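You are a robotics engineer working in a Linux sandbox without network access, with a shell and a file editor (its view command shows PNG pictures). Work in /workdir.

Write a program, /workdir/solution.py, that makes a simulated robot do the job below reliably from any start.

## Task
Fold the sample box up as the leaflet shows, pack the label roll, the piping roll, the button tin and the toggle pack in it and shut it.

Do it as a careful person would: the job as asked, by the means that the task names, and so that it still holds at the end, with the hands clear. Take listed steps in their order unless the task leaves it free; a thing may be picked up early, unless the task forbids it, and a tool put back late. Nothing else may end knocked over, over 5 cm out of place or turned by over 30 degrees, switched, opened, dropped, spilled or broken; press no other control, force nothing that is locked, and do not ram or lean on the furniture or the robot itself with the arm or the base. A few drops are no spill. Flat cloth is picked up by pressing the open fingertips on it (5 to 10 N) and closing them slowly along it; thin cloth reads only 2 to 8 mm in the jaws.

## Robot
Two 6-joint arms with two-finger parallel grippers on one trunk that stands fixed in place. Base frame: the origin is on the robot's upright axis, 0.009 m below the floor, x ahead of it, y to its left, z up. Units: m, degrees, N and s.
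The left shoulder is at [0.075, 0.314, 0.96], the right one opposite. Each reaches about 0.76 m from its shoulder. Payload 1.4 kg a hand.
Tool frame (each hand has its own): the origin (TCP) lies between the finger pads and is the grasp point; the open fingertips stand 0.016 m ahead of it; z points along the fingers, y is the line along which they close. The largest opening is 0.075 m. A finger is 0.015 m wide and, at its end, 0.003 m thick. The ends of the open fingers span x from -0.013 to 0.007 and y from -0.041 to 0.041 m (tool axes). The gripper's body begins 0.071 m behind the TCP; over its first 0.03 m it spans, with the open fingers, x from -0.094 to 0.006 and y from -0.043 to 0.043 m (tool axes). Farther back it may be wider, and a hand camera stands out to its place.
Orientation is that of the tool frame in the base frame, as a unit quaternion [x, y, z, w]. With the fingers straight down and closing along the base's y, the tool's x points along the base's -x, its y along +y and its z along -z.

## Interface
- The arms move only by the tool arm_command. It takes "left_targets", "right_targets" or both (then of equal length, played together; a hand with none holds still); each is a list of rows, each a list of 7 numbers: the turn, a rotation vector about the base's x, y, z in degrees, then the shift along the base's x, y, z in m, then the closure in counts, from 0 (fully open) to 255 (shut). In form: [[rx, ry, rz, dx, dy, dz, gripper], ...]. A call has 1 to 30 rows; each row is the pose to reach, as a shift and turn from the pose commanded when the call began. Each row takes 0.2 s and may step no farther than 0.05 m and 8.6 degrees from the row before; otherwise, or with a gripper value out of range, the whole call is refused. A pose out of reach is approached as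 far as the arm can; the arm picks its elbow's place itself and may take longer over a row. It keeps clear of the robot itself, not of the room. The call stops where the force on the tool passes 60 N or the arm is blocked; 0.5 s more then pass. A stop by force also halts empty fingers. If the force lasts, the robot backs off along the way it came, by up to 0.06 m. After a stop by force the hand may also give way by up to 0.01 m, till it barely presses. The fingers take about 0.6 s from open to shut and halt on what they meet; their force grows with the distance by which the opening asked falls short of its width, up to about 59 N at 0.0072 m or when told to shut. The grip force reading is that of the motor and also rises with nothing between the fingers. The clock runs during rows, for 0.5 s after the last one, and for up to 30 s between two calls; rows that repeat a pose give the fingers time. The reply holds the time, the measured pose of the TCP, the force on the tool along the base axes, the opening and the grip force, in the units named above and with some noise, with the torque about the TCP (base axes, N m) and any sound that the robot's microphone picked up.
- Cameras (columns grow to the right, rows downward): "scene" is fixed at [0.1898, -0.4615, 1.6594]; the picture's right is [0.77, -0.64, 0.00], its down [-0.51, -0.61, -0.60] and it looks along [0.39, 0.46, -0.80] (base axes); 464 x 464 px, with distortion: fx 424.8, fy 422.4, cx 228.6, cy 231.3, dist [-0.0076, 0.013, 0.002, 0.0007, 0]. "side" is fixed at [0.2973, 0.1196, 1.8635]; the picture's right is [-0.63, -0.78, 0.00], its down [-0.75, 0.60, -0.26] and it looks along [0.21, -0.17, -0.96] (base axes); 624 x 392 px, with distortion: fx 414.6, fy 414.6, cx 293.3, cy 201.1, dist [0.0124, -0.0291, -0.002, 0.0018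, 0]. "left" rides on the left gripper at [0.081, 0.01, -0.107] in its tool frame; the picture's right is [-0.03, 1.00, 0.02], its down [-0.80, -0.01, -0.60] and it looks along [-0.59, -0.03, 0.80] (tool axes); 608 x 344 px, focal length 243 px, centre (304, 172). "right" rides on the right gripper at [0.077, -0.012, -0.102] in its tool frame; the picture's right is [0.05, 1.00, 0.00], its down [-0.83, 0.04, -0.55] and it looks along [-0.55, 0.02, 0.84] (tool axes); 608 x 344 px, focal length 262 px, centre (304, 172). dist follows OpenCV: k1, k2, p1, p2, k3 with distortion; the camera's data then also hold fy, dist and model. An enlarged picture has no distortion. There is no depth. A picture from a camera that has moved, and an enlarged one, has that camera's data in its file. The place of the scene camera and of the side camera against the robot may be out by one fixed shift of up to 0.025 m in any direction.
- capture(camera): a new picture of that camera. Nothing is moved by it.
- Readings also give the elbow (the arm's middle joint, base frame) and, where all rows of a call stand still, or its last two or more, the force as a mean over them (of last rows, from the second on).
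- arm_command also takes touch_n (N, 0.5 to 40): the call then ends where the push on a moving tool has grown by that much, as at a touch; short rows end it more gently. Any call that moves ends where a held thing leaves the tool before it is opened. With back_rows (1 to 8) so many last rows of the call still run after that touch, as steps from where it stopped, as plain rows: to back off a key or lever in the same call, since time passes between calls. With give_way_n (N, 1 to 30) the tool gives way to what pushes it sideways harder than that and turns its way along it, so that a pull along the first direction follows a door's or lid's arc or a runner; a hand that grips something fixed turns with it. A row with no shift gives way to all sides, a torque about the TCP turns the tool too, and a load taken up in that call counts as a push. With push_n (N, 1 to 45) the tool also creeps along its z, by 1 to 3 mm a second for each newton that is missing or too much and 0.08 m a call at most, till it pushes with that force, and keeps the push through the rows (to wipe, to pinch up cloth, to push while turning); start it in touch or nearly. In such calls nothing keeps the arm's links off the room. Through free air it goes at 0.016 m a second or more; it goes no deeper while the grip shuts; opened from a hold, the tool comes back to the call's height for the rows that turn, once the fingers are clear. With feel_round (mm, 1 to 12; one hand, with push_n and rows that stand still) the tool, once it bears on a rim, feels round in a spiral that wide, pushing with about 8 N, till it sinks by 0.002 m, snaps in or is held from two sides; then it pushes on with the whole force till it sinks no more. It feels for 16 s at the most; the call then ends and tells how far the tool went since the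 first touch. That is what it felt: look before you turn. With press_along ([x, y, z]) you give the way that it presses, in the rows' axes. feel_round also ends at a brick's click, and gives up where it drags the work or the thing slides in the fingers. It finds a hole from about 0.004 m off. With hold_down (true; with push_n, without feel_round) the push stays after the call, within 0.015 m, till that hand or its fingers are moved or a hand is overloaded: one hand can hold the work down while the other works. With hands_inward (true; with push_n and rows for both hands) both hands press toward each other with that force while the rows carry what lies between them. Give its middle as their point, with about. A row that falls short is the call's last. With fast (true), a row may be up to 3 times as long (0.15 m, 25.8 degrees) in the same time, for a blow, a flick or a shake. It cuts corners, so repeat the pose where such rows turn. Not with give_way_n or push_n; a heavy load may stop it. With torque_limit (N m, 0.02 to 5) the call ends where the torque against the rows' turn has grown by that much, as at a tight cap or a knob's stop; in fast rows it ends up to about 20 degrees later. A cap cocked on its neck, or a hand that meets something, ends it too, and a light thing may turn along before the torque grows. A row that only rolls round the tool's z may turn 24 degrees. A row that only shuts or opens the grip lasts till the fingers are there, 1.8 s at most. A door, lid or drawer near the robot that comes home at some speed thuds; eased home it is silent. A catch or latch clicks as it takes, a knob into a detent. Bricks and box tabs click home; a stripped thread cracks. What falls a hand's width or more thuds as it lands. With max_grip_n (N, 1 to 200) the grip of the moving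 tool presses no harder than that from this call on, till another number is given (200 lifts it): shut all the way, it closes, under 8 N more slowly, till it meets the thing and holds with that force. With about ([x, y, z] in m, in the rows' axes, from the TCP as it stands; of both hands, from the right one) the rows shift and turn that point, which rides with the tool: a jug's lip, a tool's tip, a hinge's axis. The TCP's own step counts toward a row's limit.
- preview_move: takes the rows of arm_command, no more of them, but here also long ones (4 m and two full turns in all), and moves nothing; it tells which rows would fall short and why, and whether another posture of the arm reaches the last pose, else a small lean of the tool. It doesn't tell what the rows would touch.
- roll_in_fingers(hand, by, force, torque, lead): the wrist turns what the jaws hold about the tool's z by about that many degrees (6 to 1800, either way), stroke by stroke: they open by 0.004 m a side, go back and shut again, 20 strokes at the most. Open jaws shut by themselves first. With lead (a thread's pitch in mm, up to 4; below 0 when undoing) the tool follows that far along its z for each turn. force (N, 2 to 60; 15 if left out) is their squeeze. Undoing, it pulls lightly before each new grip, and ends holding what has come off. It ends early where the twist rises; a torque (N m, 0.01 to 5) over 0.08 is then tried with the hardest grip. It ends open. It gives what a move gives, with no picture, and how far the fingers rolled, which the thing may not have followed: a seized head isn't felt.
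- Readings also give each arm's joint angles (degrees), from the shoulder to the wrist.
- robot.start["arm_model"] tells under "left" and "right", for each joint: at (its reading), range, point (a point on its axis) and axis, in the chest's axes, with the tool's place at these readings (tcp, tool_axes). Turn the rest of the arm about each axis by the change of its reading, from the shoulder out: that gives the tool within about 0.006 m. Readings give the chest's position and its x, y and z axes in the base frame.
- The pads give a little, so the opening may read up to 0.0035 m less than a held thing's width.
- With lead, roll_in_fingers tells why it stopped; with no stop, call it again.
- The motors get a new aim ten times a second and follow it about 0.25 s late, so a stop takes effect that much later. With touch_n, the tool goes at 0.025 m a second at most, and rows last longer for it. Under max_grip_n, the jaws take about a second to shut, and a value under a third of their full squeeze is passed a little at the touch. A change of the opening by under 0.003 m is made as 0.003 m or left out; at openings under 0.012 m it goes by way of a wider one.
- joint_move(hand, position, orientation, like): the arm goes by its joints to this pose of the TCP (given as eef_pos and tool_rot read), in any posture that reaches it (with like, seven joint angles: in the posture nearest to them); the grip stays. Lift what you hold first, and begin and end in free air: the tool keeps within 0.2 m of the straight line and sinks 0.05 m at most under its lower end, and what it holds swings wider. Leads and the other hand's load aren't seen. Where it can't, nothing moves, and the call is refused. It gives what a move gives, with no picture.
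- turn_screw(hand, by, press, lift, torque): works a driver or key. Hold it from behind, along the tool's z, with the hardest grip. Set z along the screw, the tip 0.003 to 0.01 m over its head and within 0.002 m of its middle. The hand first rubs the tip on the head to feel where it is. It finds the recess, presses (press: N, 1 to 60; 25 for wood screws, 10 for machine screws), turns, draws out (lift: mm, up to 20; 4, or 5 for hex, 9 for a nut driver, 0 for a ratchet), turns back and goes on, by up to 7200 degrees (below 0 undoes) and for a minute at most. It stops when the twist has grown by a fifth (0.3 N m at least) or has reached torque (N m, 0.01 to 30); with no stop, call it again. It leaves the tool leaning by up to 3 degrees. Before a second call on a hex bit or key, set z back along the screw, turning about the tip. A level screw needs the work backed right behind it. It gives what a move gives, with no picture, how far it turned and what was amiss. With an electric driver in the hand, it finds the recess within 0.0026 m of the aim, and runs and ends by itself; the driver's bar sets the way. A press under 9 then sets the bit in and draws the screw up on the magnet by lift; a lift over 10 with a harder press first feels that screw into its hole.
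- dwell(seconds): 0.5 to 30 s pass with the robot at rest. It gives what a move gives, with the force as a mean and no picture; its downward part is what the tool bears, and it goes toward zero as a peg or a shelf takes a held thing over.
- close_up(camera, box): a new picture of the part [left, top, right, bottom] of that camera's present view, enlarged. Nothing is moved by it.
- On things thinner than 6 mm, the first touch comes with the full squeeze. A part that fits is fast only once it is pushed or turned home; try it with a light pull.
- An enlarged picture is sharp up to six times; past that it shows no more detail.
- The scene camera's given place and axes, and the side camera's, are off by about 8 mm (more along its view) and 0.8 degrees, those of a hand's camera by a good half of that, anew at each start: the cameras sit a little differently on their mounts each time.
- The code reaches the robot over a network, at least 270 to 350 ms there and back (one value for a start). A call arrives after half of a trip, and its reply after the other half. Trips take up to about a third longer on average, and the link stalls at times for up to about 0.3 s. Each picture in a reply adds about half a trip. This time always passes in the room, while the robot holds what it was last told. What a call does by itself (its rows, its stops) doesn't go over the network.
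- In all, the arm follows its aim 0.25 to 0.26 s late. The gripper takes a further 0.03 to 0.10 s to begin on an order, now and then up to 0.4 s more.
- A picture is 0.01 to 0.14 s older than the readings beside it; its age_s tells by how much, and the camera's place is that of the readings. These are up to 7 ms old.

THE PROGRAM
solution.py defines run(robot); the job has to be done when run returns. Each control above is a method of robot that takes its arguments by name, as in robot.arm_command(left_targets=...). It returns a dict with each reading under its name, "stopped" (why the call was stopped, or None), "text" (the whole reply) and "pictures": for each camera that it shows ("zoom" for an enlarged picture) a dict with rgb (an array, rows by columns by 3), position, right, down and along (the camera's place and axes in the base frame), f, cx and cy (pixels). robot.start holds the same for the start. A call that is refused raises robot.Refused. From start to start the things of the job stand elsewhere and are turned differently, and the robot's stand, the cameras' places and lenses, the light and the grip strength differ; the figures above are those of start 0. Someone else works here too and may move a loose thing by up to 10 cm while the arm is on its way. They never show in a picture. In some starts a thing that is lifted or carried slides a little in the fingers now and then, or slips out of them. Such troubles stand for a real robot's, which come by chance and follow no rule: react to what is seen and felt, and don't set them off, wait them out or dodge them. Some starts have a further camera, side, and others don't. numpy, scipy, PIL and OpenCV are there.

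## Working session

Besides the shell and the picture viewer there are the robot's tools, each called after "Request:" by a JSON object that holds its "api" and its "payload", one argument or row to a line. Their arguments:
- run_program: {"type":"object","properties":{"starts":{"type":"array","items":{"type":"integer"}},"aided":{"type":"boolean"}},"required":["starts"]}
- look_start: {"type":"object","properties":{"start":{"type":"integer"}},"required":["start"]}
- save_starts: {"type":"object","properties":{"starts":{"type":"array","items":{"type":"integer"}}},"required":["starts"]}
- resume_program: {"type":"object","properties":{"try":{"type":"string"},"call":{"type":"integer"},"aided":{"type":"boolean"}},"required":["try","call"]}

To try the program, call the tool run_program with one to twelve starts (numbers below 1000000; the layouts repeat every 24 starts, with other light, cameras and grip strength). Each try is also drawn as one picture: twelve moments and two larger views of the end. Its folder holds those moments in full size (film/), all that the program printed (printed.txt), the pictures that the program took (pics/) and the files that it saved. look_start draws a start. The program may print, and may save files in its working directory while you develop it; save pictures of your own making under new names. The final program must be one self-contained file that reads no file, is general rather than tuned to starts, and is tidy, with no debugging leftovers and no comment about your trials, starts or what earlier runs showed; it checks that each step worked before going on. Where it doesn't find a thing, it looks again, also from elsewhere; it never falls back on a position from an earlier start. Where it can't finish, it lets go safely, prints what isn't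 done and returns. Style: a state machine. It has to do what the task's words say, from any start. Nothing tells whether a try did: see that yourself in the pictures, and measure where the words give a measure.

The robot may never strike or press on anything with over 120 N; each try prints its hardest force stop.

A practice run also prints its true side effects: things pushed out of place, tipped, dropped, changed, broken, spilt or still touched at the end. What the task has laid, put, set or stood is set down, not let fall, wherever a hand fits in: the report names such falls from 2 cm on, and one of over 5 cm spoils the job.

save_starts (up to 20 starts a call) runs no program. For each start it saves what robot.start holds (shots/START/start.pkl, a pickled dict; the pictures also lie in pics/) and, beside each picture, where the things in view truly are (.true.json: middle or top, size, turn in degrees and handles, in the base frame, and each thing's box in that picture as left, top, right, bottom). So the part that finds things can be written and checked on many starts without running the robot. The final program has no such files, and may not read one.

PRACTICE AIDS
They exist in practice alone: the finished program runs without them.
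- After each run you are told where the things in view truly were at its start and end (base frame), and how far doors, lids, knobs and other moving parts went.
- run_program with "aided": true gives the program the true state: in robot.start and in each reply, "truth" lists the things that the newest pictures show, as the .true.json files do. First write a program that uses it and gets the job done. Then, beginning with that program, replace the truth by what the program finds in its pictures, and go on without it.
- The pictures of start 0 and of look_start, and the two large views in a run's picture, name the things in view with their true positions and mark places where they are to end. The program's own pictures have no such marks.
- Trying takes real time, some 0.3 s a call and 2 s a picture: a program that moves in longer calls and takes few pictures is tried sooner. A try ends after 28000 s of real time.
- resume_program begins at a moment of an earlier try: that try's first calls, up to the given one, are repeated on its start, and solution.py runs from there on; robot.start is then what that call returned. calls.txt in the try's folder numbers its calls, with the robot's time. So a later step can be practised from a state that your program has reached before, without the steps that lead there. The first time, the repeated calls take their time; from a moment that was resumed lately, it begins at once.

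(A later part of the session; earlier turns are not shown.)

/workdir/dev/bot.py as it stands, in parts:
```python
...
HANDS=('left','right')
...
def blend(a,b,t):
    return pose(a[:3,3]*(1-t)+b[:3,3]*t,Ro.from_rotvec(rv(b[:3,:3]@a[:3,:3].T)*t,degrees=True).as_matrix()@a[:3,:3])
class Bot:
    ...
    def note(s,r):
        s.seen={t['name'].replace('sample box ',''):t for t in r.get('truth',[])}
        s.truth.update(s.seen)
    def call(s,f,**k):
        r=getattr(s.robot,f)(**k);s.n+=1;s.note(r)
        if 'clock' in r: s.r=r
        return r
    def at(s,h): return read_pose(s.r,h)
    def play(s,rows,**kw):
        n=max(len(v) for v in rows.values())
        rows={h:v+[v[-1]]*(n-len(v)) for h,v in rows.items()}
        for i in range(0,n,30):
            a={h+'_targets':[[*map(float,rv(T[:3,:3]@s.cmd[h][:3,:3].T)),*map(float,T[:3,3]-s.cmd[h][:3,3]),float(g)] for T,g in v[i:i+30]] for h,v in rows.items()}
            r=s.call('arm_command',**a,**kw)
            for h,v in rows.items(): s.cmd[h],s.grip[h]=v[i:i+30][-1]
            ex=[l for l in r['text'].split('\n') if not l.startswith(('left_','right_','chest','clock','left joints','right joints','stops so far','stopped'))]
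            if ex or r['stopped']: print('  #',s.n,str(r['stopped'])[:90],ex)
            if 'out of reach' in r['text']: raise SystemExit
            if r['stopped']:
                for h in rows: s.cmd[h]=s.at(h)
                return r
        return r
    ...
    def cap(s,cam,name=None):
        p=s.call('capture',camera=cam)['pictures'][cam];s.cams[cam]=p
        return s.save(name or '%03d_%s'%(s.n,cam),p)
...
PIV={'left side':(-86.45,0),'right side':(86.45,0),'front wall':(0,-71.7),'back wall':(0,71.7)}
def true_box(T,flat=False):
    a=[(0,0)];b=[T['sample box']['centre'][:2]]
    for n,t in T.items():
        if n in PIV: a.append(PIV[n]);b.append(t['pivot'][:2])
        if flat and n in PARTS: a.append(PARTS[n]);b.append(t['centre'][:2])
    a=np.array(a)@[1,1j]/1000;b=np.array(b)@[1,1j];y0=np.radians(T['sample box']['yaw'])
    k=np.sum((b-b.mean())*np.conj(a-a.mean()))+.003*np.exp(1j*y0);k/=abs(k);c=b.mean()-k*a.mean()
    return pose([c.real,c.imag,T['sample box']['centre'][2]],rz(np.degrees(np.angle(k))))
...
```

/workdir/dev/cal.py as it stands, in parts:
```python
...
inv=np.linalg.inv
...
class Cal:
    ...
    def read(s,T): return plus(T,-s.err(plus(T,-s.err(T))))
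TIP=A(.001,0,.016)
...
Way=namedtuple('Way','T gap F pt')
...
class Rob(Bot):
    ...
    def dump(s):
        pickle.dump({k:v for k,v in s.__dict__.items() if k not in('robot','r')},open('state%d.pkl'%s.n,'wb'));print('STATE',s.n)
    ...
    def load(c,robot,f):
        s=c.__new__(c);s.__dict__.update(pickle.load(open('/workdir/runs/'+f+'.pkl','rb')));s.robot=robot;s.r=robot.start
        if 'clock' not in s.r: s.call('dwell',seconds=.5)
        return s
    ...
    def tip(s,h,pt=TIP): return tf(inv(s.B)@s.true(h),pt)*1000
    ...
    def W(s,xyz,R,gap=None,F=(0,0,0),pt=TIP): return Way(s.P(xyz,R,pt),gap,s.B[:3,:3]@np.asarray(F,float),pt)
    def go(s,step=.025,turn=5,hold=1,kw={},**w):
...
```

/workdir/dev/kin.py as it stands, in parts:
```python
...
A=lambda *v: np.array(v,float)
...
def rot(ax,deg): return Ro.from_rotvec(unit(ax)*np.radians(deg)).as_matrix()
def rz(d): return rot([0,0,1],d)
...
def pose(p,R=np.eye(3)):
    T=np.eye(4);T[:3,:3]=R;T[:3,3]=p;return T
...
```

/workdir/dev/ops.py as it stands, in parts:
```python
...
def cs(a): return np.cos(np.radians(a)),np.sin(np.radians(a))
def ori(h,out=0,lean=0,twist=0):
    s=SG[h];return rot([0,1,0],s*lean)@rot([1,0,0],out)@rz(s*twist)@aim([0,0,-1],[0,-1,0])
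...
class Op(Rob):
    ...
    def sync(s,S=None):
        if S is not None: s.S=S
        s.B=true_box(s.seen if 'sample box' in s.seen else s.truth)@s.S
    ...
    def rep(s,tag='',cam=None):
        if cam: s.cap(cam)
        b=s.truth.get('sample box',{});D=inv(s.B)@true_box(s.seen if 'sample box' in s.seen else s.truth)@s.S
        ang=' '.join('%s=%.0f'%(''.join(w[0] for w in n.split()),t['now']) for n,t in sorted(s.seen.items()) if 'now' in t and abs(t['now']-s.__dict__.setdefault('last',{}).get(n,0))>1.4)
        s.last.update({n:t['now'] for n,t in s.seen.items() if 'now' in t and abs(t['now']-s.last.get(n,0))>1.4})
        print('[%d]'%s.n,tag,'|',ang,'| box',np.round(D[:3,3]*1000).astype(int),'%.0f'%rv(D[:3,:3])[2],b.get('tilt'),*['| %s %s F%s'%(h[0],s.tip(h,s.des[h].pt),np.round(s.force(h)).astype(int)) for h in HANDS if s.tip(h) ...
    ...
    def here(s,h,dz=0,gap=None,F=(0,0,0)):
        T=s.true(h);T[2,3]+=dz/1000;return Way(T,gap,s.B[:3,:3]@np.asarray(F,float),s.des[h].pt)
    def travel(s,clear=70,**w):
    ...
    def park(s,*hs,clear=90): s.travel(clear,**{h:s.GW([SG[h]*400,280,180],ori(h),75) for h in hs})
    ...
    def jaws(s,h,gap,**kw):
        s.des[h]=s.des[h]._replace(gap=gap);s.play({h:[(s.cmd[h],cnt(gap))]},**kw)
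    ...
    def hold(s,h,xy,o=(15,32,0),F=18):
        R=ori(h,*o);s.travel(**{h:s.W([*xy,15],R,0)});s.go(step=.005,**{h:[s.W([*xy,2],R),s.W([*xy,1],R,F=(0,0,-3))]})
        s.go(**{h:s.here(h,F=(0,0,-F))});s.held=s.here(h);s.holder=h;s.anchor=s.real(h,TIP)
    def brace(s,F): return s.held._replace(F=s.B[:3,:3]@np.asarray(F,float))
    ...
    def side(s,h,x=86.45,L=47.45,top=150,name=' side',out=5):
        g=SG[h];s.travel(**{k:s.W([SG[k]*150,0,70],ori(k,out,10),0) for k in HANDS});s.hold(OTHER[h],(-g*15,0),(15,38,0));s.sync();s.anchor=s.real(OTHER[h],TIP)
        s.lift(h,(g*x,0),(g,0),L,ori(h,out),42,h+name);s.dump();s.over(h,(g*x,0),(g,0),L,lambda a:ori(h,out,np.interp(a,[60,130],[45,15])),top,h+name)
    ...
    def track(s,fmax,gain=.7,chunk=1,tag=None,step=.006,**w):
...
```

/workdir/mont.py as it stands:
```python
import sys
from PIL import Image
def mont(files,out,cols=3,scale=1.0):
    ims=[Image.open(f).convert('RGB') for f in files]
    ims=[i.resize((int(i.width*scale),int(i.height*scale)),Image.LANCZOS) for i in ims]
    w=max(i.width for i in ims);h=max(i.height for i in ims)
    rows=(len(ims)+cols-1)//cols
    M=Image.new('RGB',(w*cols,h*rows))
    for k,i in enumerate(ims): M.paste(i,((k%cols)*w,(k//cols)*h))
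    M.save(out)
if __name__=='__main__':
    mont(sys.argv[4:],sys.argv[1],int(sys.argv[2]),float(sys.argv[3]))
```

Request:
{"api": "resume_program", "payload": {
  "try": "035_start2",
  "call": 246,
  "aided": true
}}

```text
start 2: the program ran to its end; ended at 706 s after 44 calls; force stops 0; side effects: trim box lid is still touched; trim piping was dropped, not set down; picture: runs/036_start2/film.png
truly, at the start (base frame, m): sample box middle [0.395, -0.072, 0.741], turned -75.0 degrees; label roll middle [0.477, 0.178, 0.75]; sample box inside top [0.397, -0.071, 0.742], turned -75.0 degrees; piping roll middle [0.305, 0.258, 0.75]; button tin middle [0.242, -0.261, 0.749], turned 76.0 degrees; toggle pack middle [0.202, -0.356, 0.749], turned -4.0 degrees; sample box right front ear middle [0.33, -0.203, 0.741], turned to -0.0 degrees (shut 90.0, open 0.0); sample box right side middle [0.424, -0.178, 0.741], turned to 0.0 degrees (shut 90.0, open 0.0); sample box wall top middle [0.277, -0.103, 0.741], turned to -0.0 degrees (shut 90.0, open 0.0); sample box inner wall middle [0.252, -0.11, 0.741], turned to 0.0 degrees (shut 90.0, open 0.0); sample box front wall middle [0.303, -0.096, 0.741], turned to -0.0 degrees (shut 90.0, open 0.0); sample box left front ear middle [0.273, 0.01, 0.741], turned to -0.0 degrees (shut 90.0, open 0.0); sample box left side middle [0.367, 0.035, 0.741], turned to 0.0 degrees (shut 90.0, open 0.0); sample box right back ear middle [0.515, -0.153, 0.741], turned to 0.0 degrees (shut 90.0, open 0.0); sample box left back ear middle [0.459, 0.059, 0.741], turned to 0.0 degrees (shut 90.0, open 0.0); sample box back wall middle [0.487, -0.047, 0.741], turned to -0.0 degrees (shut 90.0, open 0.0)
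truly, at the end (base frame, m): sample box middle [0.354, 0.003, 0.741], turned -90.0 degrees; label roll middle [0.481, 0.376, 0.75]; sample box inside top [0.355, 0.003, 0.743], turned -90.0 degrees; piping roll middle [0.4, 0.375, 0.75]; button tin middle [0.381, -0.34, 0.749], turned 63.0 degrees; toggle pack middle [0.34, -0.417, 0.749], turned 0.0 degrees; sample box lid middle [0.539, 0.002, 0.741], turned to 0.0 degrees (shut 90.0, open 0.0); sample box right lid wing middle [0.541, -0.076, 0.758], turned to 102.9 degrees (shut 90.0, open 0.0); sample box left lid wing middle [0.543, 0.102, 0.741], turned to 0.1 degrees (shut 90.0, open 0.0); sample box lid flap middle [0.624, 0.002, 0.741], turned to 0.0 degrees (shut 90.0, open 0.0); sample box back wall middle [0.449, 0.003, 0.741], turned to -0.0 degrees (shut 90.0, open 0.0); sample box left back ear middle [0.43, 0.065, 0.765], turned to 72.9 degrees (shut 90.0, open 0.0); sample box right back ear middle [0.426, -0.058, 0.765], turned to 80.6 degrees (shut 90.0, open 0.0); sample box right side middle [0.353, -0.084, 0.765], turned to 88.8 degrees (shut 90.0, open 0.0); sample box left side middle [0.354, 0.09, 0.765], turned to 88.8 degrees (shut 90.0, open 0.0); sample box inner wall middle [0.289, 0.004, 0.766], turned to 97.8 degrees (shut 90.0, open 0.0)
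truly, parts that move: sample box right front ear turns from 90 (shut) to 0 (open) degrees: -0 at the start, -0 to 89.6 on the way, 89.6 at the end; sample box right side turns from 90 (shut) to 0 (open) degrees: 0 at the start, 0 to 88.8 on the way, 88.8 at the end; sample box wall top turns from 90 (shut) to 0 (open) degrees: -0 at the start, -0 to 81.2 on the way, 81.2 at the end; sample box inner wall turns from 90 (shut) to 0 (open) degrees: 0 at the start, 0 to 109.1 on the way, 97.8 at the end; sample box front wall turns from 90 (shut) to 0 (open) degrees: -0 at the start, -0 to 89.9 on the way, 89.4 at the end; sample box left front ear turns from 90 (shut) to 0 (open) degrees: -0 at the start, -0 to -0 on the way, -0 at the end; sample box left side turns from 90 (shut) to 0 (open) degrees: 0 at the start, 0 to 88.8 on the way, 88.8 at the end; sample box right back ear turns from 90 (shut) to 0 (open) degrees: 0 at the start, 0 to 80.6 on the way, 80.6 at the end
```

```bash
cd /workdir && cat $(./last)/log.txt | cut -c1-520
```

```text
slid [ -0.4 354.4   0. ] -0.3212183578214547
STATE 252
[260] at edge |  | box [0 0 0] -0 0 | r [116.9  -4.1   1.1] F[-7  1 -5]
  crank 11/5 r32 f11,2.9 | 16/8 r32 f13,3.0 | 17/8 r32 f13,4.1 | 20/10 r32 f13,4.8 | 23/13 r33 f13,5.9 | 30/20 r33 f13,5.9 | 30/20 r33 f12,7.3 | 38/27 r34 f12,7.9 | 37/27 r34 f12,7.4 | 39/28 r34 f12,7.6
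[273] released | rlw=12 | box [-3 -1  0] -0 0 | r [113.7  -3.1  46.2] F[ 0 -1  3]
STATE 273
[275] under | rlw=19 | box [-3 -1  0] -0 0 | r [113.8   0.2  11.6] F[-5  1  0]
  crank 26/24 r38 f3,3.1 | 33/30 r37 f1,4.3 | 41/38 r37 f2,4.8 | 61/56 r37 f-0,5.0 | 93/90 r39 f0,3.2 | 113/113 r38 f1,2.9 | 131/132 r37 f1,1.9 | 147/150 r37 f1,2.8 | 162/165 r35 f1,2.6 | 168/172 r32 f1,3.2 | 165/172 r31 f1,3.7 | 166/172 r32 f1,3.7
[289] released | rlw=103 | box [-3 -1  0] -0 0 | r [102.    1.8  19.1] F[0 0 0]
STATE 289
```

```bash
cd /workdir
cat >> dev/ops.py <<'E'
    def carry(s,goal,turn):
        h='right';s.sync(np.eye(4));R=ori(h,0);T=pose(A(87,0,22)/1000-R@TIP,R)
        s.travel(right=s.W([87,0,22],R,45));s.jaws(h,0,max_grip_n=20);print('gap',s.r['right_finger_gap'])
        B1=s.G@pose(A(*goal,0)/1000,rz(turn))
        s.go(step=.015,right=[Way(blend(s.B,B1,t)@T,0,A(0,0,-.5),TIP) for t in np.linspace(0,1,10)])
        s.jaws(h,45,max_grip_n=200);s.go(right=s.here(h,60));s.sync();print('carried',(inv(s.G)@s.B)[:2,3]*1000,rv((inv(s.G)@s.B)[:3,:3])[2])
E
cat > solution.py <<'E'
import sys;sys.path.insert(0,'/workdir/dev')
from ops import *
def run(robot):
    sys.stdout=open('log.txt','w',1)
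    b=Op.load(robot,'036_start2/state289')
    b.side('left',81.7,39.3,154,' lid wing',12);b.dump();b.park('left','right')
    b.carry((70,390),90);b.dump()
    b.sync(pose([0,.165,0],rz(-90)));b.truth['left lid flap']=b.truth['lid flap']
    b.side('left',86.5,38.2,165,' lid flap',5);b.park('left','right');b.dump();b.cap('scene','l1')
E
```

```text
(no output)
```

Request:
{"api": "resume_program", "payload": {
  "try": "036_start2",
  "call": 290,
  "aided": true
}}

```text
start 2: the program ran to its end; ended at 875 s after 73 calls; force stops 0; side effects: trim piping was dropped, not set down; label roll was let fall 3 cm into its place; piping roll was let fall 5 cm into its place; picture: runs/037_start2/film.png
truly, at the start (base frame, m): sample box middle [0.395, -0.072, 0.741], turned -75.0 degrees; label roll middle [0.477, 0.178, 0.75]; sample box inside top [0.397, -0.071, 0.742], turned -75.0 degrees; piping roll middle [0.305, 0.258, 0.75]; button tin middle [0.242, -0.261, 0.749], turned 76.0 degrees; toggle pack middle [0.202, -0.356, 0.749], turned -4.0 degrees; sample box right front ear middle [0.33, -0.203, 0.741], turned to -0.0 degrees (shut 90.0, open 0.0); sample box right side middle [0.424, -0.178, 0.741], turned to 0.0 degrees (shut 90.0, open 0.0); sample box wall top middle [0.277, -0.103, 0.741], turned to -0.0 degrees (shut 90.0, open 0.0); sample box inner wall middle [0.252, -0.11, 0.741], turned to 0.0 degrees (shut 90.0, open 0.0); sample box front wall middle [0.303, -0.096, 0.741], turned to -0.0 degrees (shut 90.0, open 0.0); sample box left front ear middle [0.273, 0.01, 0.741], turned to -0.0 degrees (shut 90.0, open 0.0); sample box left side middle [0.367, 0.035, 0.741], turned to 0.0 degrees (shut 90.0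, open 0.0); sample box right back ear middle [0.515, -0.153, 0.741], turned to 0.0 degrees (shut 90.0, open 0.0); sample box left back ear middle [0.459, 0.059, 0.741], turned to 0.0 degrees (shut 90.0, open 0.0); sample box back wall middle [0.487, -0.047, 0.741], turned to -0.0 degrees (shut 90.0, open 0.0)
truly, at the end (base frame, m): sample box middle [0.386, -0.072, 0.741], turned -1.0 degrees; label roll middle [0.481, 0.376, 0.75]; sample box inside top [0.386, -0.07, 0.743], turned -1.0 degrees; piping roll middle [0.4, 0.375, 0.75]; button tin middle [0.381, -0.34, 0.749], turned 63.0 degrees; toggle pack middle [0.34, -0.417, 0.749], turned 0.0 degrees; sample box lid flap middle [0.392, 0.178, 0.76], turned to 95.0 degrees (shut 90.0, open 0.0); sample box left front ear middle [0.327, -0.139, 0.765], turned to 89.6 degrees (shut 90.0, open 0.0); sample box wall top middle [0.385, -0.14, 0.789], turned to 81.2 degrees (shut 90.0, open 0.0); sample box front wall middle [0.385, -0.143, 0.765], turned to 89.4 degrees (shut 90.0, open 0.0); sample box left lid wing middle [0.309, 0.118, 0.759], turned to 94.0 degrees (shut 90.0, open 0.0); sample box inner wall middle [0.385, -0.136, 0.766], turned to 97.8 degrees (shut 90.0, open 0.0); leaflet middle [0.595, -0.503, 0.872], turned -102.0 degrees; sample box lid middle [0.39, 0.114, 0.741], turned to 0.0 degrees (shut 90.0, open 0.0); sample box left side middle [0.299, -0.07, 0.765], turned to 88.8 degrees (shut 90.0, open 0.0); sample box right lid wing middle [0.468, 0.115, 0.758], turned to 102.9 degrees (shut 90.0, open 0.0)
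truly, parts that move: sample box right front ear turns from 90 (shut) to 0 (open) degrees: -0 at the start, -0 to 89.6 on the way, 89.6 at the end; sample box right side turns from 90 (shut) to 0 (open) degrees: 0 at the start, 0 to 89.2 on the way, 89.1 at the end; sample box wall top turns from 90 (shut) to 0 (open) degrees: -0 at the start, -0 to 81.2 on the way, 81.2 at the end; sample box inner wall turns from 90 (shut) to 0 (open) degrees: 0 at the start, 0 to 97.8 on the way, 97.8 at the end; sample box front wall turns from 90 (shut) to 0 (open) degrees: -0 at the start, -0 to 89.5 on the way, 89.4 at the end; sample box left front ear turns from 90 (shut) to 0 (open) degrees: -0 at the start, -0 to 89.6 on the way, 89.6 at the end; sample box left side turns from 90 (shut) to 0 (open) degrees: 0 at the start, 0 to 88.8 on the way, 88.8 at the end; sample box right back ear turns from 90 (shut) to 0 (open) degrees: 0 at the start, 0 to 80.6 on the way, 80.5 at the end
```

```bash
cd /workdir && cat $(./last)/log.txt | cut -c1-520
```

```text
[295] at edge | rlw=108 | box [1 0 0] -0 0 | l [-117.2   -5.3   -1.2] F[ 6 -1  6]
  crank 9/10 r32 f9,10.4 | 10/10 r31 f10,9.7 | 14/12 r32 f11,7.9 | 13/12 r31 f11,9.9 | 14/12 r31 f11,10.9 | 20/16 r31 f12,10.2 | 19/16 r30 f11,12.0 | 19/16 r30 f11,12.1 | 19/16 r30 f11,12.4
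[307] released | llw=34 rlw=103 | box [4 0 0] 0 0 | l [-21.8  -4.7  81.1] F[-3 -2  7]
STATE 307
[309] under | llw=48 | box [4 0 0] 0 0 | l [-100.1   -2.6   16.6] F[ 0 -1  3]
  crank 55/56 r26 f-1,2.8 | 62/60 r25 f-0,3.3 | 64/63 r22 f1,3.8 | 66/64 r22 f1,4.9 | 71/67 r22 f2,5.8 | 89/86 r22 f-1,5.7 | 108/103 r22 f-3,3.7 | 130/125 r22 f-3,1.4 | 150/144 r22 f-2,-0.5 | 160/157 r22 f-0,1.4
[321] released | llw=94 | box [4 0 0] 0 0 | l [-105.5    1.5   18.4] F[-1 -2  3]
STATE 321
gap 0.0027
carried [ 68.2 386.4] 88.75457663680525
STATE 328
[334] at edge |  | box [0 0 0] -0 0 | l [-125.    -3.7   -3.6] F[7 0 2]
  crank 7/0 r37 f10,5.7 | 14/0 r36 f10,8.1 | 12/0 r36 f11,9.1 | 15/0 r36 f11,8.5 | 16/0 r36 f11,9.4 | 16/0 r36 f11,10.3 | 20/0 r36 f12,9.5 | 53/0 r36 f8,10.4
[345] released | lf=46 | box [4 0 0] -0 0 | l [-47.9   3.   70.9] F[-1  0  3]
STATE 345
[347] under | lf=54 | box [4 0 0] -0 0 | l [-104.6   -2.4   17.5] F[1 0 2]
  crank 56/0 r26 f-1,2.8 | 71/0 r25 f-1,2.7 | 82/0 r25 f0,3.1 | 90/0 r25 f-0,3.2 | 103/0 r25 f-0,3.4 | 120/0 r24 f-2,1.3 | 133/0 r23 f-1,1.1 | 146/0 r23 f-0,2.3 | 157/0 r22 f0,2.3 | 166/0 r22 f0,3.9
[359] released | lf=95 | box [4 0 0] -0 0 | l [-109.3   -1.9   16.7] F[ 0 -1  2]
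STATE 361
```

```bash
cd /workdir
python3 - <<'E'
s=open('dev/bot.py').read()
s=s.replace("for h in rows: s.cmd[h]=s.at(h)","for h in HANDS: s.cmd[h]=s.at(h)").replace("str(r['stopped'])[:90]","str(r['stopped'])[:200]")
open('dev/bot.py','w').write(s)
E
cat >> dev/ops.py <<'E'
    def resync(s,h):
        T=s.at(h);s.call('joint_move',hand=h,position=list(map(float,T[:3,3])),orientation=list(map(float,Ro.from_matrix(T[:3,:3]).as_quat())));print('resync',(s.cmd[h]-T)[:3,3]*1000);s.cmd[h]=T
    def lway(s,a,l,up=22,back=0):
        e=lambda a:A(-cs(a)[0],0,cs(a)[1]);n=lambda a:A(-cs(a)[1],0,-cs(a)[0])
        p=A(-71.7,0,0)+46.6*e(a);t=np.clip((a+l-65)/25,0,1)
        p=p+(1-t)*(133.2*e(a+l)+A(-7,0,-up))+t*((133.2-up)*e(a+l)+3.5*n(a+l))
        return s.W(p-A(back,0,0),ori('left',10,np.interp(a+l,[90,180],[0,20])),0)
    def back(s):
        h='left';s.sync(pose([0,0,0],rz(-90)));s.hold('right',(10,0),(10,30,0),15);s.extra={h:np.zeros(3) for h in HANDS}
        w=lambda a,gap:s.W(A(-71.7,0,0)+rot([0,1,0],a)@A(-178.5,0,14),ori(h,5,-.75*a-5),gap)
        s.travel(left=w(0,40));s.jaws(h,0,max_grip_n=10);s.rep('grip')
        s.go(left=[w(a,0)._replace(F=A(0,0,min(1.2,a*.1))) for a in np.linspace(0,40,9)],hold=10);s.rep('lifted')
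        s.go(left=w(22,0));s.jaws(h,40,max_grip_n=200);s.go(left=s.here(h,45));s.rep('let go')
        a=s.truth['back wall']['now'];s.travel(125,left=s.lway(a,0,back=15));s.dump()
        s.track(5,tag='b',chunk=2,left=[s.lway(t,8) for t in np.linspace(a,90,10)]+[s.lway(90,14),s.lway(90,20)]);s.call('dwell',seconds=4)
        s.go(left=[s.lway(t,8) for t in np.linspace(90,35,6)]);s.rep('rel');s.go(right=[s.here('right'),s.here('right',80)])
    def shut(s):
        h='left';s.sync();s.extra={h:np.zeros(3) for h in HANDS};R=ori('right',5,45)
        s.travel(right=s.W([85,0,32],R,0));s.go(right=s.W([75,0,32],R,0,F=(-1,0,0)))
        a=s.truth['back wall']['now']
        s.track(5,tag='b',chunk=2,left=[s.lway(t,8) for t in np.linspace(a,90,6)]);s.dump()
        s.track(8,tag='l',left=[s.lway(90,t) for t in np.linspace(18,90,9)]);s.dump()
E
cat > solution.py <<'E'
import sys;sys.path.insert(0,'/workdir/dev')
from ops import *
def run(robot):
    sys.stdout=open('log.txt','w',1)
    b=Op.load(robot,'037_start2/state361');b.resync('left');b.resync('right')
    b.back();b.dump();b.cap('scene','l1');b.shut();b.cap('right','l2')
    b.go(left=b.here('left',F=(2,0,-15)),hold=5);b.rep('press');b.go(left=[b.here('left'),b.here('left',90)],hold=10);b.rep('off');b.cap('right','l3');b.dump()
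E
```

```text
(no output)
```

Request:
{"api": "resume_program", "payload": {
  "try": "037_start2",
  "call": 361,
  "aided": true
}}

```text
start 2: the program ran to its end; ended at 981 s after 40 calls; force stops 0; side effects: trim piping was dropped, not set down; label roll was let fall 3 cm into its place; piping roll was let fall 5 cm into its place; picture: runs/038_start2/film.png
truly, at the start (base frame, m): sample box middle [0.395, -0.072, 0.741], turned -75.0 degrees; label roll middle [0.477, 0.178, 0.75]; sample box inside top [0.397, -0.071, 0.742], turned -75.0 degrees; piping roll middle [0.305, 0.258, 0.75]; button tin middle [0.242, -0.261, 0.749], turned 76.0 degrees; toggle pack middle [0.202, -0.356, 0.749], turned -4.0 degrees; sample box right front ear middle [0.33, -0.203, 0.741], turned to -0.0 degrees (shut 90.0, open 0.0); sample box right side middle [0.424, -0.178, 0.741], turned to 0.0 degrees (shut 90.0, open 0.0); sample box wall top middle [0.277, -0.103, 0.741], turned to -0.0 degrees (shut 90.0, open 0.0); sample box inner wall middle [0.252, -0.11, 0.741], turned to 0.0 degrees (shut 90.0, open 0.0); sample box front wall middle [0.303, -0.096, 0.741], turned to -0.0 degrees (shut 90.0, open 0.0); sample box left front ear middle [0.273, 0.01, 0.741], turned to -0.0 degrees (shut 90.0, open 0.0); sample box left side middle [0.367, 0.035, 0.741], turned to 0.0 degrees (shut 90.0, open 0.0); sample box right back ear middle [0.515, -0.153, 0.741], turned to 0.0 degrees (shut 90.0, open 0.0); sample box left back ear middle [0.459, 0.059, 0.741], turned to 0.0 degrees (shut 90.0, open 0.0); sample box back wall middle [0.487, -0.047, 0.741], turned to -0.0 degrees (shut 90.0, open 0.0)
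truly, at the end (base frame, m): sample box middle [0.386, -0.063, 0.741], turned -1.0 degrees; label roll middle [0.481, 0.376, 0.75]; sample box inside top [0.386, -0.061, 0.743], turned -1.0 degrees; piping roll middle [0.4, 0.375, 0.75]; button tin middle [0.381, -0.34, 0.749], turned 63.0 degrees; toggle pack middle [0.34, -0.417, 0.749], turned 0.0 degrees; sample box wall top middle [0.385, -0.131, 0.789], turned to 81.2 degrees (shut 90.0, open 0.0); sample box front wall middle [0.385, -0.134, 0.765], turned to 89.5 degrees (shut 90.0, open 0.0); sample box inner wall middle [0.385, -0.127, 0.766], turned to 97.8 degrees (shut 90.0, open 0.0); sample box left side middle [0.299, -0.062, 0.765], turned to 88.7 degrees (shut 90.0, open 0.0); sample box left back ear middle [0.325, 0.014, 0.765], turned to 73.4 degrees (shut 90.0, open 0.0); sample box right side middle [0.473, -0.063, 0.765], turned to 89.1 degrees (shut 90.0, open 0.0); sample box right back ear middle [0.447, 0.009, 0.765], turned to 80.5 degrees (shut 90.0, open 0.0); sample box back wall middle [0.387, 0.033, 0.741], turned to -0.0 degrees (shut 90.0, open 0.0); sample box left lid wing middle [0.307, 0.118, 0.778], turned to 93.9 degrees (shut 90.0, open 0.0); sample box lid middle [0.387, 0.12, 0.761], turned to 17.0 degrees (shut 90.0, open 0.0)
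truly, parts that move: sample box right front ear turns from 90 (shut) to 0 (open) degrees: -0 at the start, -0 to -0 on the way, -0 at the end; sample box right side turns from 90 (shut) to 0 (open) degrees: 0 at the start, 0 to 89.2 on the way, 89.1 at the end; sample box wall top turns from 90 (shut) to 0 (open) degrees: -0 at the start, -0 to 81.2 on the way, 81.2 at the end; sample box inner wall turns from 90 (shut) to 0 (open) degrees: 0 at the start, 0 to 97.8 on the way, 97.8 at the end; sample box front wall turns from 90 (shut) to 0 (open) degrees: -0 at the start, -0 to 89.5 on the way, 89.5 at the end; sample box left front ear turns from 90 (shut) to 0 (open) degrees: -0 at the start, -0 to -0 on the way, -0 at the end; sample box left side turns from 90 (shut) to 0 (open) degrees: 0 at the start, 0 to 88.8 on the way, 88.7 at the end; sample box right back ear turns from 90 (shut) to 0 (open) degrees: 0 at the start, 0 to 80.6 on the way, 80.5 at the end
```

```bash
cd /workdir && cat $(./last)/log.txt | cut -c1-220; python3 mont.py v/a.png 3 .8 $(./last)/l[123].png
```

```text
resync [-4.9  0.2  0.2]
resync [-6.   1.6  1.9]
[368] grip | lf=96 | box [0 0 0] 0 0 | l [-251.7   -2.    11. ] F[0 0 1]
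[369] lifted | l=36 lf=76 | box [0 0 0] -1 0 | l [-197.2   -2.7  121.9] F[0 0 3]
[372] let go | l=12 lf=85 | box [ 0 -1  0] 0 0 | l [-231.     1.2  127.3] F[ 0  0 -1]
STATE 373
[374] b0 [-251    0   27] | lf=95 | box [ 0 -1  0] 0 0 | l [-254.6    0.1   26.4] F[1 0 1]
[375] b2 [-224    0   83] | l=28 | box [ 0 -1  0] 0 0 | l [-229.2   -0.4   83.1] F[1 0 1]
[376] b4 [-179    0  127] | bw=12 l=50 | box [ 0 -1  0] 0 0 | l [-181.2   -1.   126.9] F[2 0 0]
[377] b6 [-118    0  152] | bw=0 l=19 | box [ 0 -1  0] 0 0 | l [-112.3    0.5  152.3] F[0 0 2]
[378] b8 [-60   0 157] |  | box [ 0 -1  0] 0 0 | l [-55.8  -1.  157.9] F[0 0 1]
[379] b10 [-37   0 152] |  | box [ 0 -1  0] 0 0 | l [-34.2   1.5 152.3] F[ 0  0 -2]
[381] rel |  | box [ 0 -1  0] 0 0 | l [-215.7    0.7   95.7] F[0 0 0]
STATE 382
[386] b0 [-243    0   51] | bw=-2 l=16 lf=78 | box [-9  0  1] 0 0 | l [-243.    -1.2   49.3] F[0 0 1] | r [71.8 -0.9 32.7] F[1 0 1]
[387] b2 [-169    0  133] |  | box [-9  0  1] 0 0 | l [-169.4   -1.2  133.5] F[0 0 2] | r [71.8 -0.9 32.7] F[1 0 1]
[388] b4 [-60   0 157] |  | box [-9  0  1] 0 0 | l [-59.5  -0.6 156.9] F[0 0 2] | r [71.8 -0.9 32.7] F[1 0 1]
STATE 388
[389] l0 [-41   0 153] |  | box [-9  0  1] 0 0 | l [-41.3   0.8 154.2] F[0 0 1] | r [71.8 -0.9 32.7] F[1 0 1]
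[390] l1 [-24   0 147] |  | box [-9  0  1] 0 0 | l [-24.1   1.4 147.3] F[0 0 1] | r [71.8 -0.9 32.7] F[1 0 1]
[391] l2 [ -9   0 139] |  | box [-9  0  1] 0 0 | l [ -8.8   1.4 139.5] F[0 0 1] | r [71.8 -0.9 32.7] F[1 0 1]
[392] l3 [  4   0 128] |  | box [-9  0  1] 0 0 | l [  6.1  -0.3 128.1] F[-1  0  2] | r [71.8 -0.9 32.7] F[1 0 1]
[393] l4 [ 16   0 115] |  | box [-9  0  1] 0 0 | l [ 15.6  -0.4 112.8] F[0 0 0] | r [71.8 -0.9 32.7] F[1 0 1]
[394] l5 [ 26   0 100] |  | box [-9  0  1] 0 0 | l [ 26.4   1.1 103.2] F[0 0 0] | r [71.8 -0.9 32.7] F[1 0 1]
[395] l6 [33  0 84] |  | box [-9  0  1] 0 0 | l [32.7 -0.2 84.4] F[0 0 0] | r [71.8 -0.9 32.7] F[1 0 1]
[396] l7 [38  0 67] |  | box [-9  0  1] 0 0 | l [36.8 -0.6 66. ] F[0 0 0] | r [71.8 -0.9 32.7] F[1 0 1]
[397] l8 [39  0 50] |  | box [-9  0  1] 0 0 | l [41.2  0.6 52.2] F[0 0 0] | r [71.8 -0.9 32.7] F[1 0 1]
STATE 397
[399] press |  | box [-9  0  1] 0 0 | l [  3.6 -26.2   6.4] F[ 1  0 -5] | r [71.8 -0.9 32.7] F[1 0 1]
[400] off | bw=-0 | box [-9  0  0] 1 0 | l [  2.1 -27.2  97.2] F[0 0 1] | r [71.8 -0.9 32.7] F[1 0 1]
STATE 401
```

View /workdir/v/a.png

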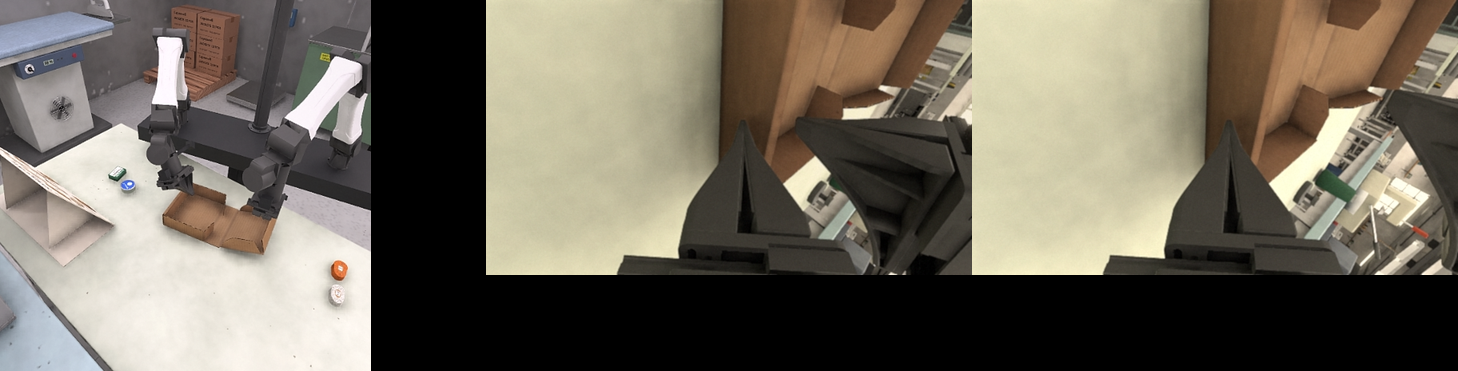

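```bash
cd /workdir && python3 - <<'E'
s=open('dev/ops.py').read()
s=s[:s.index("    def lway(")]+'''    def lway(s,a,l,r=25,back=0):
        e=lambda a:A(-cs(a)[0],0,cs(a)[1]);n=lambda a:A(-cs(a)[1],0,-cs(a)[0])
        p=A(-71.7,0,0)+46.6*e(a)+r*e(a+l)+3.5*n(a+l)
        return s.W(p-A(back,0,0),ori('left',10,np.interp(a+l,[60,120,180],[55,35,30])),0)
    def back(s):
        h='left';s.sync(pose([0,0,0],rz(-90)));s.hold('right',(10,0),(10,30,0),20);s.extra={h:np.zeros(3) for h in HANDS}
        w=lambda a,gap,T=0:s.W(A(-71.7,0,0)+rot([0,1,0],a)@A(-178.5,0,12),ori(h,5,-a-5),gap,F=rot([0,1,0],a)@A(-T,0,min(1.2,a*.1)))
        s.travel(left=w(0,40));s.jaws(h,0,max_grip_n=20);s.rep('grip')
        s.go(left=[w(a,0,a/10) for a in np.linspace(0,30,7)]);s.rep('lifted','right')
        for a,T in((40,4),(45,6),(45,8),(52,8)): s.go(left=w(a,0,T),right=s.brace((2.5,0,-20)),hold=5);s.rep('lifted')
        s.go(left=w(30,0),right=s.brace((0,0,-20)));s.rep();s.jaws(h,40,max_grip_n=200);s.go(left=s.W(s.tip(h)+A(20,0,45),ori(h,5,-30)));s.rep('let go');s.dump()
        a=s.truth['back wall']['now'];l=s.truth['lid']['now']
        s.go(left=[s.W([-290,0,170],ori(h,10,30),0),s.lway(a,l,back=130),s.lway(a,l,back=50)]);s.rep()
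        s.track(8,tag='b',chunk=2,left=[s.lway(t,l+5) for t in np.linspace(a,96,12)]);s.call('dwell',seconds=4)
        s.go(left=[s.lway(t,l,back=10) for t in np.linspace(90,45,6)]);s.rep('rel');s.go(right=[s.here('right'),s.W([60,0,90],ori('right',10,30))])
    def shut(s):
        h='left';s.sync();s.extra={h:np.zeros(3) for h in HANDS};R=ori('right',5,45)
        s.travel(right=s.W([95,0,32],R,0));s.go(right=s.W([78,0,32],R,0));s.cap('right')
        a=s.truth['back wall']['now'];l=s.truth['lid']['now'];st=s.W([77,0,32],R,0)
        s.track(8,tag='b',left=[s.lway(t,l+5) for t in np.linspace(a,90,6)],right=[st]*6);s.dump()
        s.track(12,tag='l',left=[s.lway(90,t) for t in np.linspace(l+10,95,8)],right=[st]*8);s.dump()
'''
open('dev/ops.py','w').write(s)
E
cat > solution.py <<'E'
import sys;sys.path.insert(0,'/workdir/dev')
from ops import *
def run(robot):
    sys.stdout=open('log.txt','w',1)
    b=Op.load(robot,'037_start2/state361');b.resync('left');b.resync('right')
    b.back();b.dump();b.cap('scene','l1');b.shut();b.cap('right','l2');b.cap('left','l3')
E
```

```text
(no output)
```

Request:
{"api": "resume_program", "payload": {
  "try": "037_start2",
  "call": 361,
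  "aided": true
}}

```text
start 2: the program ran to its end; ended at 896 s after 9 calls; force stops 0; side effects: trim box is still touched; trim box flap is still touched; trim piping was dropped, not set down; label roll was let fall 3 cm into its place; piping roll was let fall 5 cm into its place; picture: runs/039_start2/film.png
truly, at the start (base frame, m): sample box middle [0.395, -0.072, 0.741], turned -75.0 degrees; label roll middle [0.477, 0.178, 0.75]; sample box inside top [0.397, -0.071, 0.742], turned -75.0 degrees; piping roll middle [0.305, 0.258, 0.75]; button tin middle [0.242, -0.261, 0.749], turned 76.0 degrees; toggle pack middle [0.202, -0.356, 0.749], turned -4.0 degrees; sample box right front ear middle [0.33, -0.203, 0.741], turned to -0.0 degrees (shut 90.0, open 0.0); sample box right side middle [0.424, -0.178, 0.741], turned to 0.0 degrees (shut 90.0, open 0.0); sample box wall top middle [0.277, -0.103, 0.741], turned to -0.0 degrees (shut 90.0, open 0.0); sample box inner wall middle [0.252, -0.11, 0.741], turned to 0.0 degrees (shut 90.0, open 0.0); sample box front wall middle [0.303, -0.096, 0.741], turned to -0.0 degrees (shut 90.0, open 0.0); sample box left front ear middle [0.273, 0.01, 0.741], turned to -0.0 degrees (shut 90.0, open 0.0); sample box left side middle [0.367, 0.035, 0.741], turned to 0.0 degrees (shut 90.0, open 0.0); sample box right back ear middle [0.515, -0.153, 0.741], turned to 0.0 degrees (shut 90.0, open 0.0); sample box left back ear middle [0.459, 0.059, 0.741], turned to 0.0 degrees (shut 90.0, open 0.0); sample box back wall middle [0.487, -0.047, 0.741], turned to -0.0 degrees (shut 90.0, open 0.0)
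truly, at the end (base frame, m): sample box middle [0.386, -0.072, 0.741], turned -1.0 degrees; label roll middle [0.481, 0.376, 0.75]; sample box inside top [0.386, -0.07, 0.742], turned -1.0 degrees; piping roll middle [0.4, 0.375, 0.75]; button tin middle [0.381, -0.34, 0.749], turned 63.0 degrees; toggle pack middle [0.34, -0.417, 0.749], turned 0.0 degrees; sample box lid flap middle [0.391, 0.142, 0.846], turned to 88.5 degrees (shut 90.0, open 0.0); sample box inner wall middle [0.385, -0.136, 0.766], turned to 97.8 degrees (shut 90.0, open 0.0); sample box front wall middle [0.385, -0.143, 0.765], turned to 89.4 degrees (shut 90.0, open 0.0); sample box wall top middle [0.385, -0.14, 0.789], turned to 81.2 degrees (shut 90.0, open 0.0); sample box lid middle [0.39, 0.099, 0.792], turned to 22.1 degrees (shut 90.0, open 0.0); sample box left front ear middle [0.327, -0.139, 0.765], turned to 89.9 degrees (shut 90.0, open 0.0); sample box left side middle [0.299, -0.07, 0.765], turned to 88.5 degrees (shut 90.0, open 0.0); sample box right side middle [0.473, -0.074, 0.765], turned to 89.1 degrees (shut 90.0, open 0.0); sample box right lid wing middle [0.468, 0.09, 0.807], turned to 102.9 degrees (shut 90.0, open 0.0); sample box left lid wing middle [0.309, 0.093, 0.808], turned to 94.0 degrees (shut 90.0, open 0.0)
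truly, parts that move: sample box right front ear turns from 90 (shut) to 0 (open) degrees: -0 at the start, -0 to -0 on the way, -0 at the end; sample box right side turns from 90 (shut) to 0 (open) degrees: 0 at the start, 0 to 89.1 on the way, 89.1 at the end; sample box wall top turns from 90 (shut) to 0 (open) degrees: -0 at the start, -0 to 81.2 on the way, 81.2 at the end; sample box inner wall turns from 90 (shut) to 0 (open) degrees: 0 at the start, 0 to 97.8 on the way, 97.8 at the end; sample box front wall turns from 90 (shut) to 0 (open) degrees: -0 at the start, -0 to 89.4 on the way, 89.4 at the end; sample box left front ear turns from 90 (shut) to 0 (open) degrees: -0 at the start, -0 to 89.9 on the way, 89.9 at the end; sample box left side turns from 90 (shut) to 0 (open) degrees: 0 at the start, 0 to 88.8 on the way, 88.5 at the end; sample box right back ear turns from 90 (shut) to 0 (open) degrees: 0 at the start, 0 to 80.5 on the way, 80.5 at the end
```

```bash
cd /workdir && cat $(./last)/log.txt | cut -c1-220; python3 mont.py v/a.png 3 .8 $(./last)/l[123].png
```

```text
resync [-4.9  0.2  0.2]
resync [-6.   1.6  1.9]
[368] grip |  | box [0 0 0] 0 0 | l [-252.2   -1.8    9.1] F[0 0 1]
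[370] lifted | l=22 lf=88 | box [0 0 0] 0 0 | l [-220.7   -3.4   98.2] F[-1  1  5]
  !reach left 3 4 [ 40.8  57.9  54.1  93.4 123.7  46.4]Traceback (most recent call last):
  File "/workdir/mont.py", line 12, in <module>
    mont(sys.argv[4:],sys.argv[1],int(sys.argv[2]),float(sys.argv[3]))
    ~~~~^^^^^^^^^^^^^^^^^^^^^^^^^^^^^^^^^^^^^^^^^^^^^^^^^^^^^^^^^^^^^^
  File "/workdir/mont.py", line 4, in mont
    ims=[Image.open(f).convert('RGB') for f in files]
         ~~~~~~~~~~^^^
    fp = builtins.open(filename, "rb")
FileNotFoundError: [Errno 2] No such file or directory: '/workdir/runs/039_start2/l[123].png'
```

View /workdir/v/a.png

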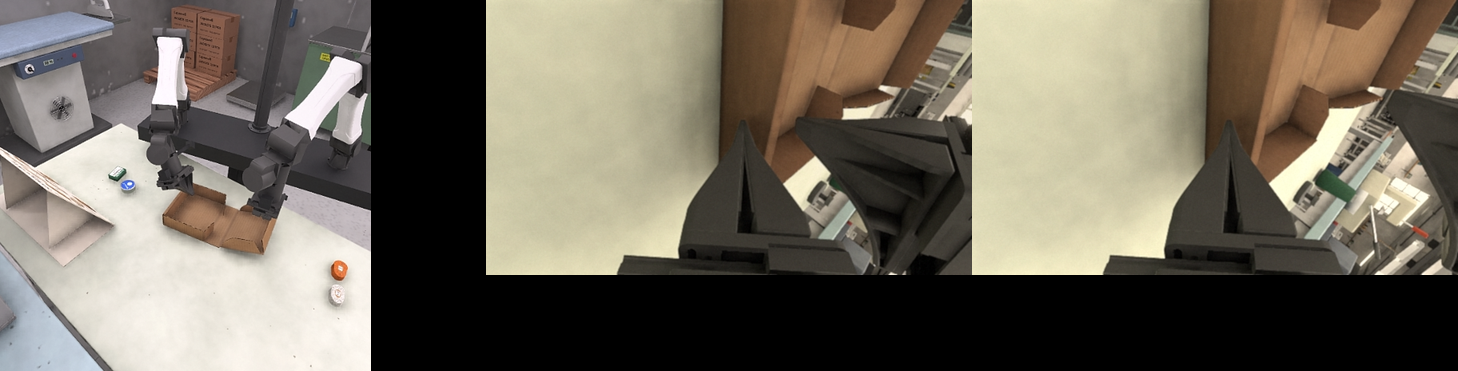

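```bash
cd /workdir && python3 - <<'E'
s=open('dev/ops.py').read()
s=s.replace("ori(h,5,-a-5),gap,F=rot","ori(h,20,-min(a+5,42)),gap,F=rot").replace("s.tip(h)+A(20,0,45),ori(h,5,-30)","s.tip(h)+A(20,0,45),ori(h,20,-25)")
open('dev/ops.py','w').write(s)
s=open('dev/bot.py').read()
s=s.replace("        s.truth.update(s.seen)\n","""        if 'lid' in s.seen and 'back wall' not in s.seen and 'sample box' in s.truth:
            d=np.array(s.seen['lid']['pivot'])-s.seen.get('sample box',s.truth['sample box'])['centre'];s.seen['back  wall']=s.truth['back wall']={'now':np.degrees(np.arctan2(d[2],np.hypot(*d[:2])-.0717))}
        s.truth.update(s.seen)
""")
s=s.replace("if n in PIV: a","if n in PIV and 'pivot' in t: a")
open('dev/bot.py','w').write(s)
E
cat dev/dry.py; python3 dev/dry.py | tail -3
```

```text
import sys,os;sys.path[:0]=['/workdir/dev','/workdir'];os.makedirs('/tmp/dry',exist_ok=True);os.chdir('/tmp/dry')
from ops import *
def call(s,f,**k):
    s.r={'clock':0,'text':'clock','stopped':None}
    for h in HANDS:
        T=s.des[h].T;s.r.update({h+'_eef_pos':T[:3,3],h+'_tool_rot':Ro.from_matrix(T[:3,:3]).as_quat(),h+'_finger_gap':.05,h+'_finger_force':0})
    return s.r
Op.call=call;Op.cap=Op.clash=Op.dump=Op.zoom=lambda *a,**k:None
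Op.rep=lambda s,t='',c=None:print(t,*[ik(h,s.des[h].T).round() for h in HANDS])
class R: start={}
import solution
o=sys.stdout
try: solution.run(R)
except SystemExit: pass
sys.stdout=o;print(''.join([l for l in open('log.txt') if 'crank' not in l][-int(sys.argv[1]) if len(sys.argv)>1 else -3:]))
l6 [77  0 32] [ 34.  34. 108.   8.  68.  40.] [  3.  37. 118.  14.  46.  11.]
l7 [77  0 32] [ 34.  35. 107.   8.  68.  40.] [  3.  37. 118.  14.  46.  11.]
```

Request:
{"api": "resume_program", "payload": {
  "try": "037_start2",
  "call": 361,
  "aided": true
}}

```text
start 2: the program ran to its end; ended at 966 s after 46 calls; force stops 0; side effects: trim box front is still touched; trim box lid is still touched; trim piping was dropped, not set down; label roll was let fall 3 cm into its place; piping roll was let fall 5 cm into its place; picture: runs/040_start2/film.png
truly, at the start (base frame, m): sample box middle [0.395, -0.072, 0.741], turned -75.0 degrees; label roll middle [0.477, 0.178, 0.75]; sample box inside top [0.397, -0.071, 0.742], turned -75.0 degrees; piping roll middle [0.305, 0.258, 0.75]; button tin middle [0.242, -0.261, 0.749], turned 76.0 degrees; toggle pack middle [0.202, -0.356, 0.749], turned -4.0 degrees; sample box right front ear middle [0.33, -0.203, 0.741], turned to -0.0 degrees (shut 90.0, open 0.0); sample box right side middle [0.424, -0.178, 0.741], turned to 0.0 degrees (shut 90.0, open 0.0); sample box wall top middle [0.277, -0.103, 0.741], turned to -0.0 degrees (shut 90.0, open 0.0); sample box inner wall middle [0.252, -0.11, 0.741], turned to 0.0 degrees (shut 90.0, open 0.0); sample box front wall middle [0.303, -0.096, 0.741], turned to -0.0 degrees (shut 90.0, open 0.0); sample box left front ear middle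 [0.273, 0.01, 0.741], turned to -0.0 degrees (shut 90.0, open 0.0); sample box left side middle [0.367, 0.035, 0.741], turned to 0.0 degrees (shut 90.0, open 0.0); sample box right back ear middle [0.515, -0.153, 0.741], turned to 0.0 degrees (shut 90.0, open 0.0); sample box left back ear middle [0.459, 0.059, 0.741], turned to 0.0 degrees (shut 90.0, open 0.0); sample box back wall middle [0.487, -0.047, 0.741], turned to -0.0 degrees (shut 90.0, open 0.0)
truly, at the end (base frame, m): sample box middle [0.388, -0.076, 0.741], turned -2.0 degrees; label roll middle [0.481, 0.376, 0.75]; piping roll middle [0.4, 0.375, 0.75]; button tin middle [0.381, -0.34, 0.749], turned 63.0 degrees; toggle pack middle [0.34, -0.417, 0.749], turned 0.0 degrees; sample box wall top middle [0.385, -0.144, 0.789], turned to 81.1 degrees (shut 90.0, open 0.0); sample box front wall middle [0.385, -0.148, 0.765], turned to 89.5 degrees (shut 90.0, open 0.0); sample box inner wall middle [0.386, -0.14, 0.766], turned to 97.9 degrees (shut 90.0, open 0.0); sample box lid flap middle [0.386, -0.136, 0.808], turned to 95.2 degrees (shut 90.0, open 0.0); sample box lid middle [0.388, -0.068, 0.807], turned to 72.5 degrees (shut 90.0, open 0.0); sample box back wall middle [0.391, -0.004, 0.765], turned to 90.5 degrees (shut 90.0, open 0.0); sample box left back ear middle [0.33, -0.005, 0.765], turned to 90.1 degrees (shut 90.0, open 0.0); sample box left lid wing middle [0.307, -0.073, 0.791], turned to 94.0 degrees (shut 90.0, open 0.0); sample box right lid wing middle [0.466, -0.079, 0.792], turned to 102.8 degrees (shut 90.0, open 0.0); sample box left side middle [0.301, -0.073, 0.765], turned to 88.7 degrees (shut 90.0, open 0.0); sample box right side middle [0.475, -0.079, 0.765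], turned to 88.7 degrees (shut 90.0, open 0.0)
truly, parts that move: sample box right front ear turns from 90 (shut) to 0 (open) degrees: -0 at the start, -0 to -0 on the way, -0 at the end; sample box right side turns from 90 (shut) to 0 (open) degrees: 0 at the start, 0 to 89.1 on the way, 88.7 at the end; sample box wall top turns from 90 (shut) to 0 (open) degrees: -0 at the start, -0 to 81.2 on the way, 81.1 at the end; sample box inner wall turns from 90 (shut) to 0 (open) degrees: 0 at the start, 0 to 97.9 on the way, 97.9 at the end; sample box front wall turns from 90 (shut) to 0 (open) degrees: -0 at the start, -0 to 89.5 on the way, 89.5 at the end; sample box left front ear turns from 90 (shut) to 0 (open) degrees: -0 at the start, -0 to 90 on the way, 89.8 at the end; sample box left side turns from 90 (shut) to 0 (open) degrees: 0 at the start, 0 to 88.8 on the way, 88.7 at the end; sample box right back ear turns from 90 (shut) to 0 (open) degrees: 0 at the start, 0 to 90.1 on the way, 90.1 at the end
```

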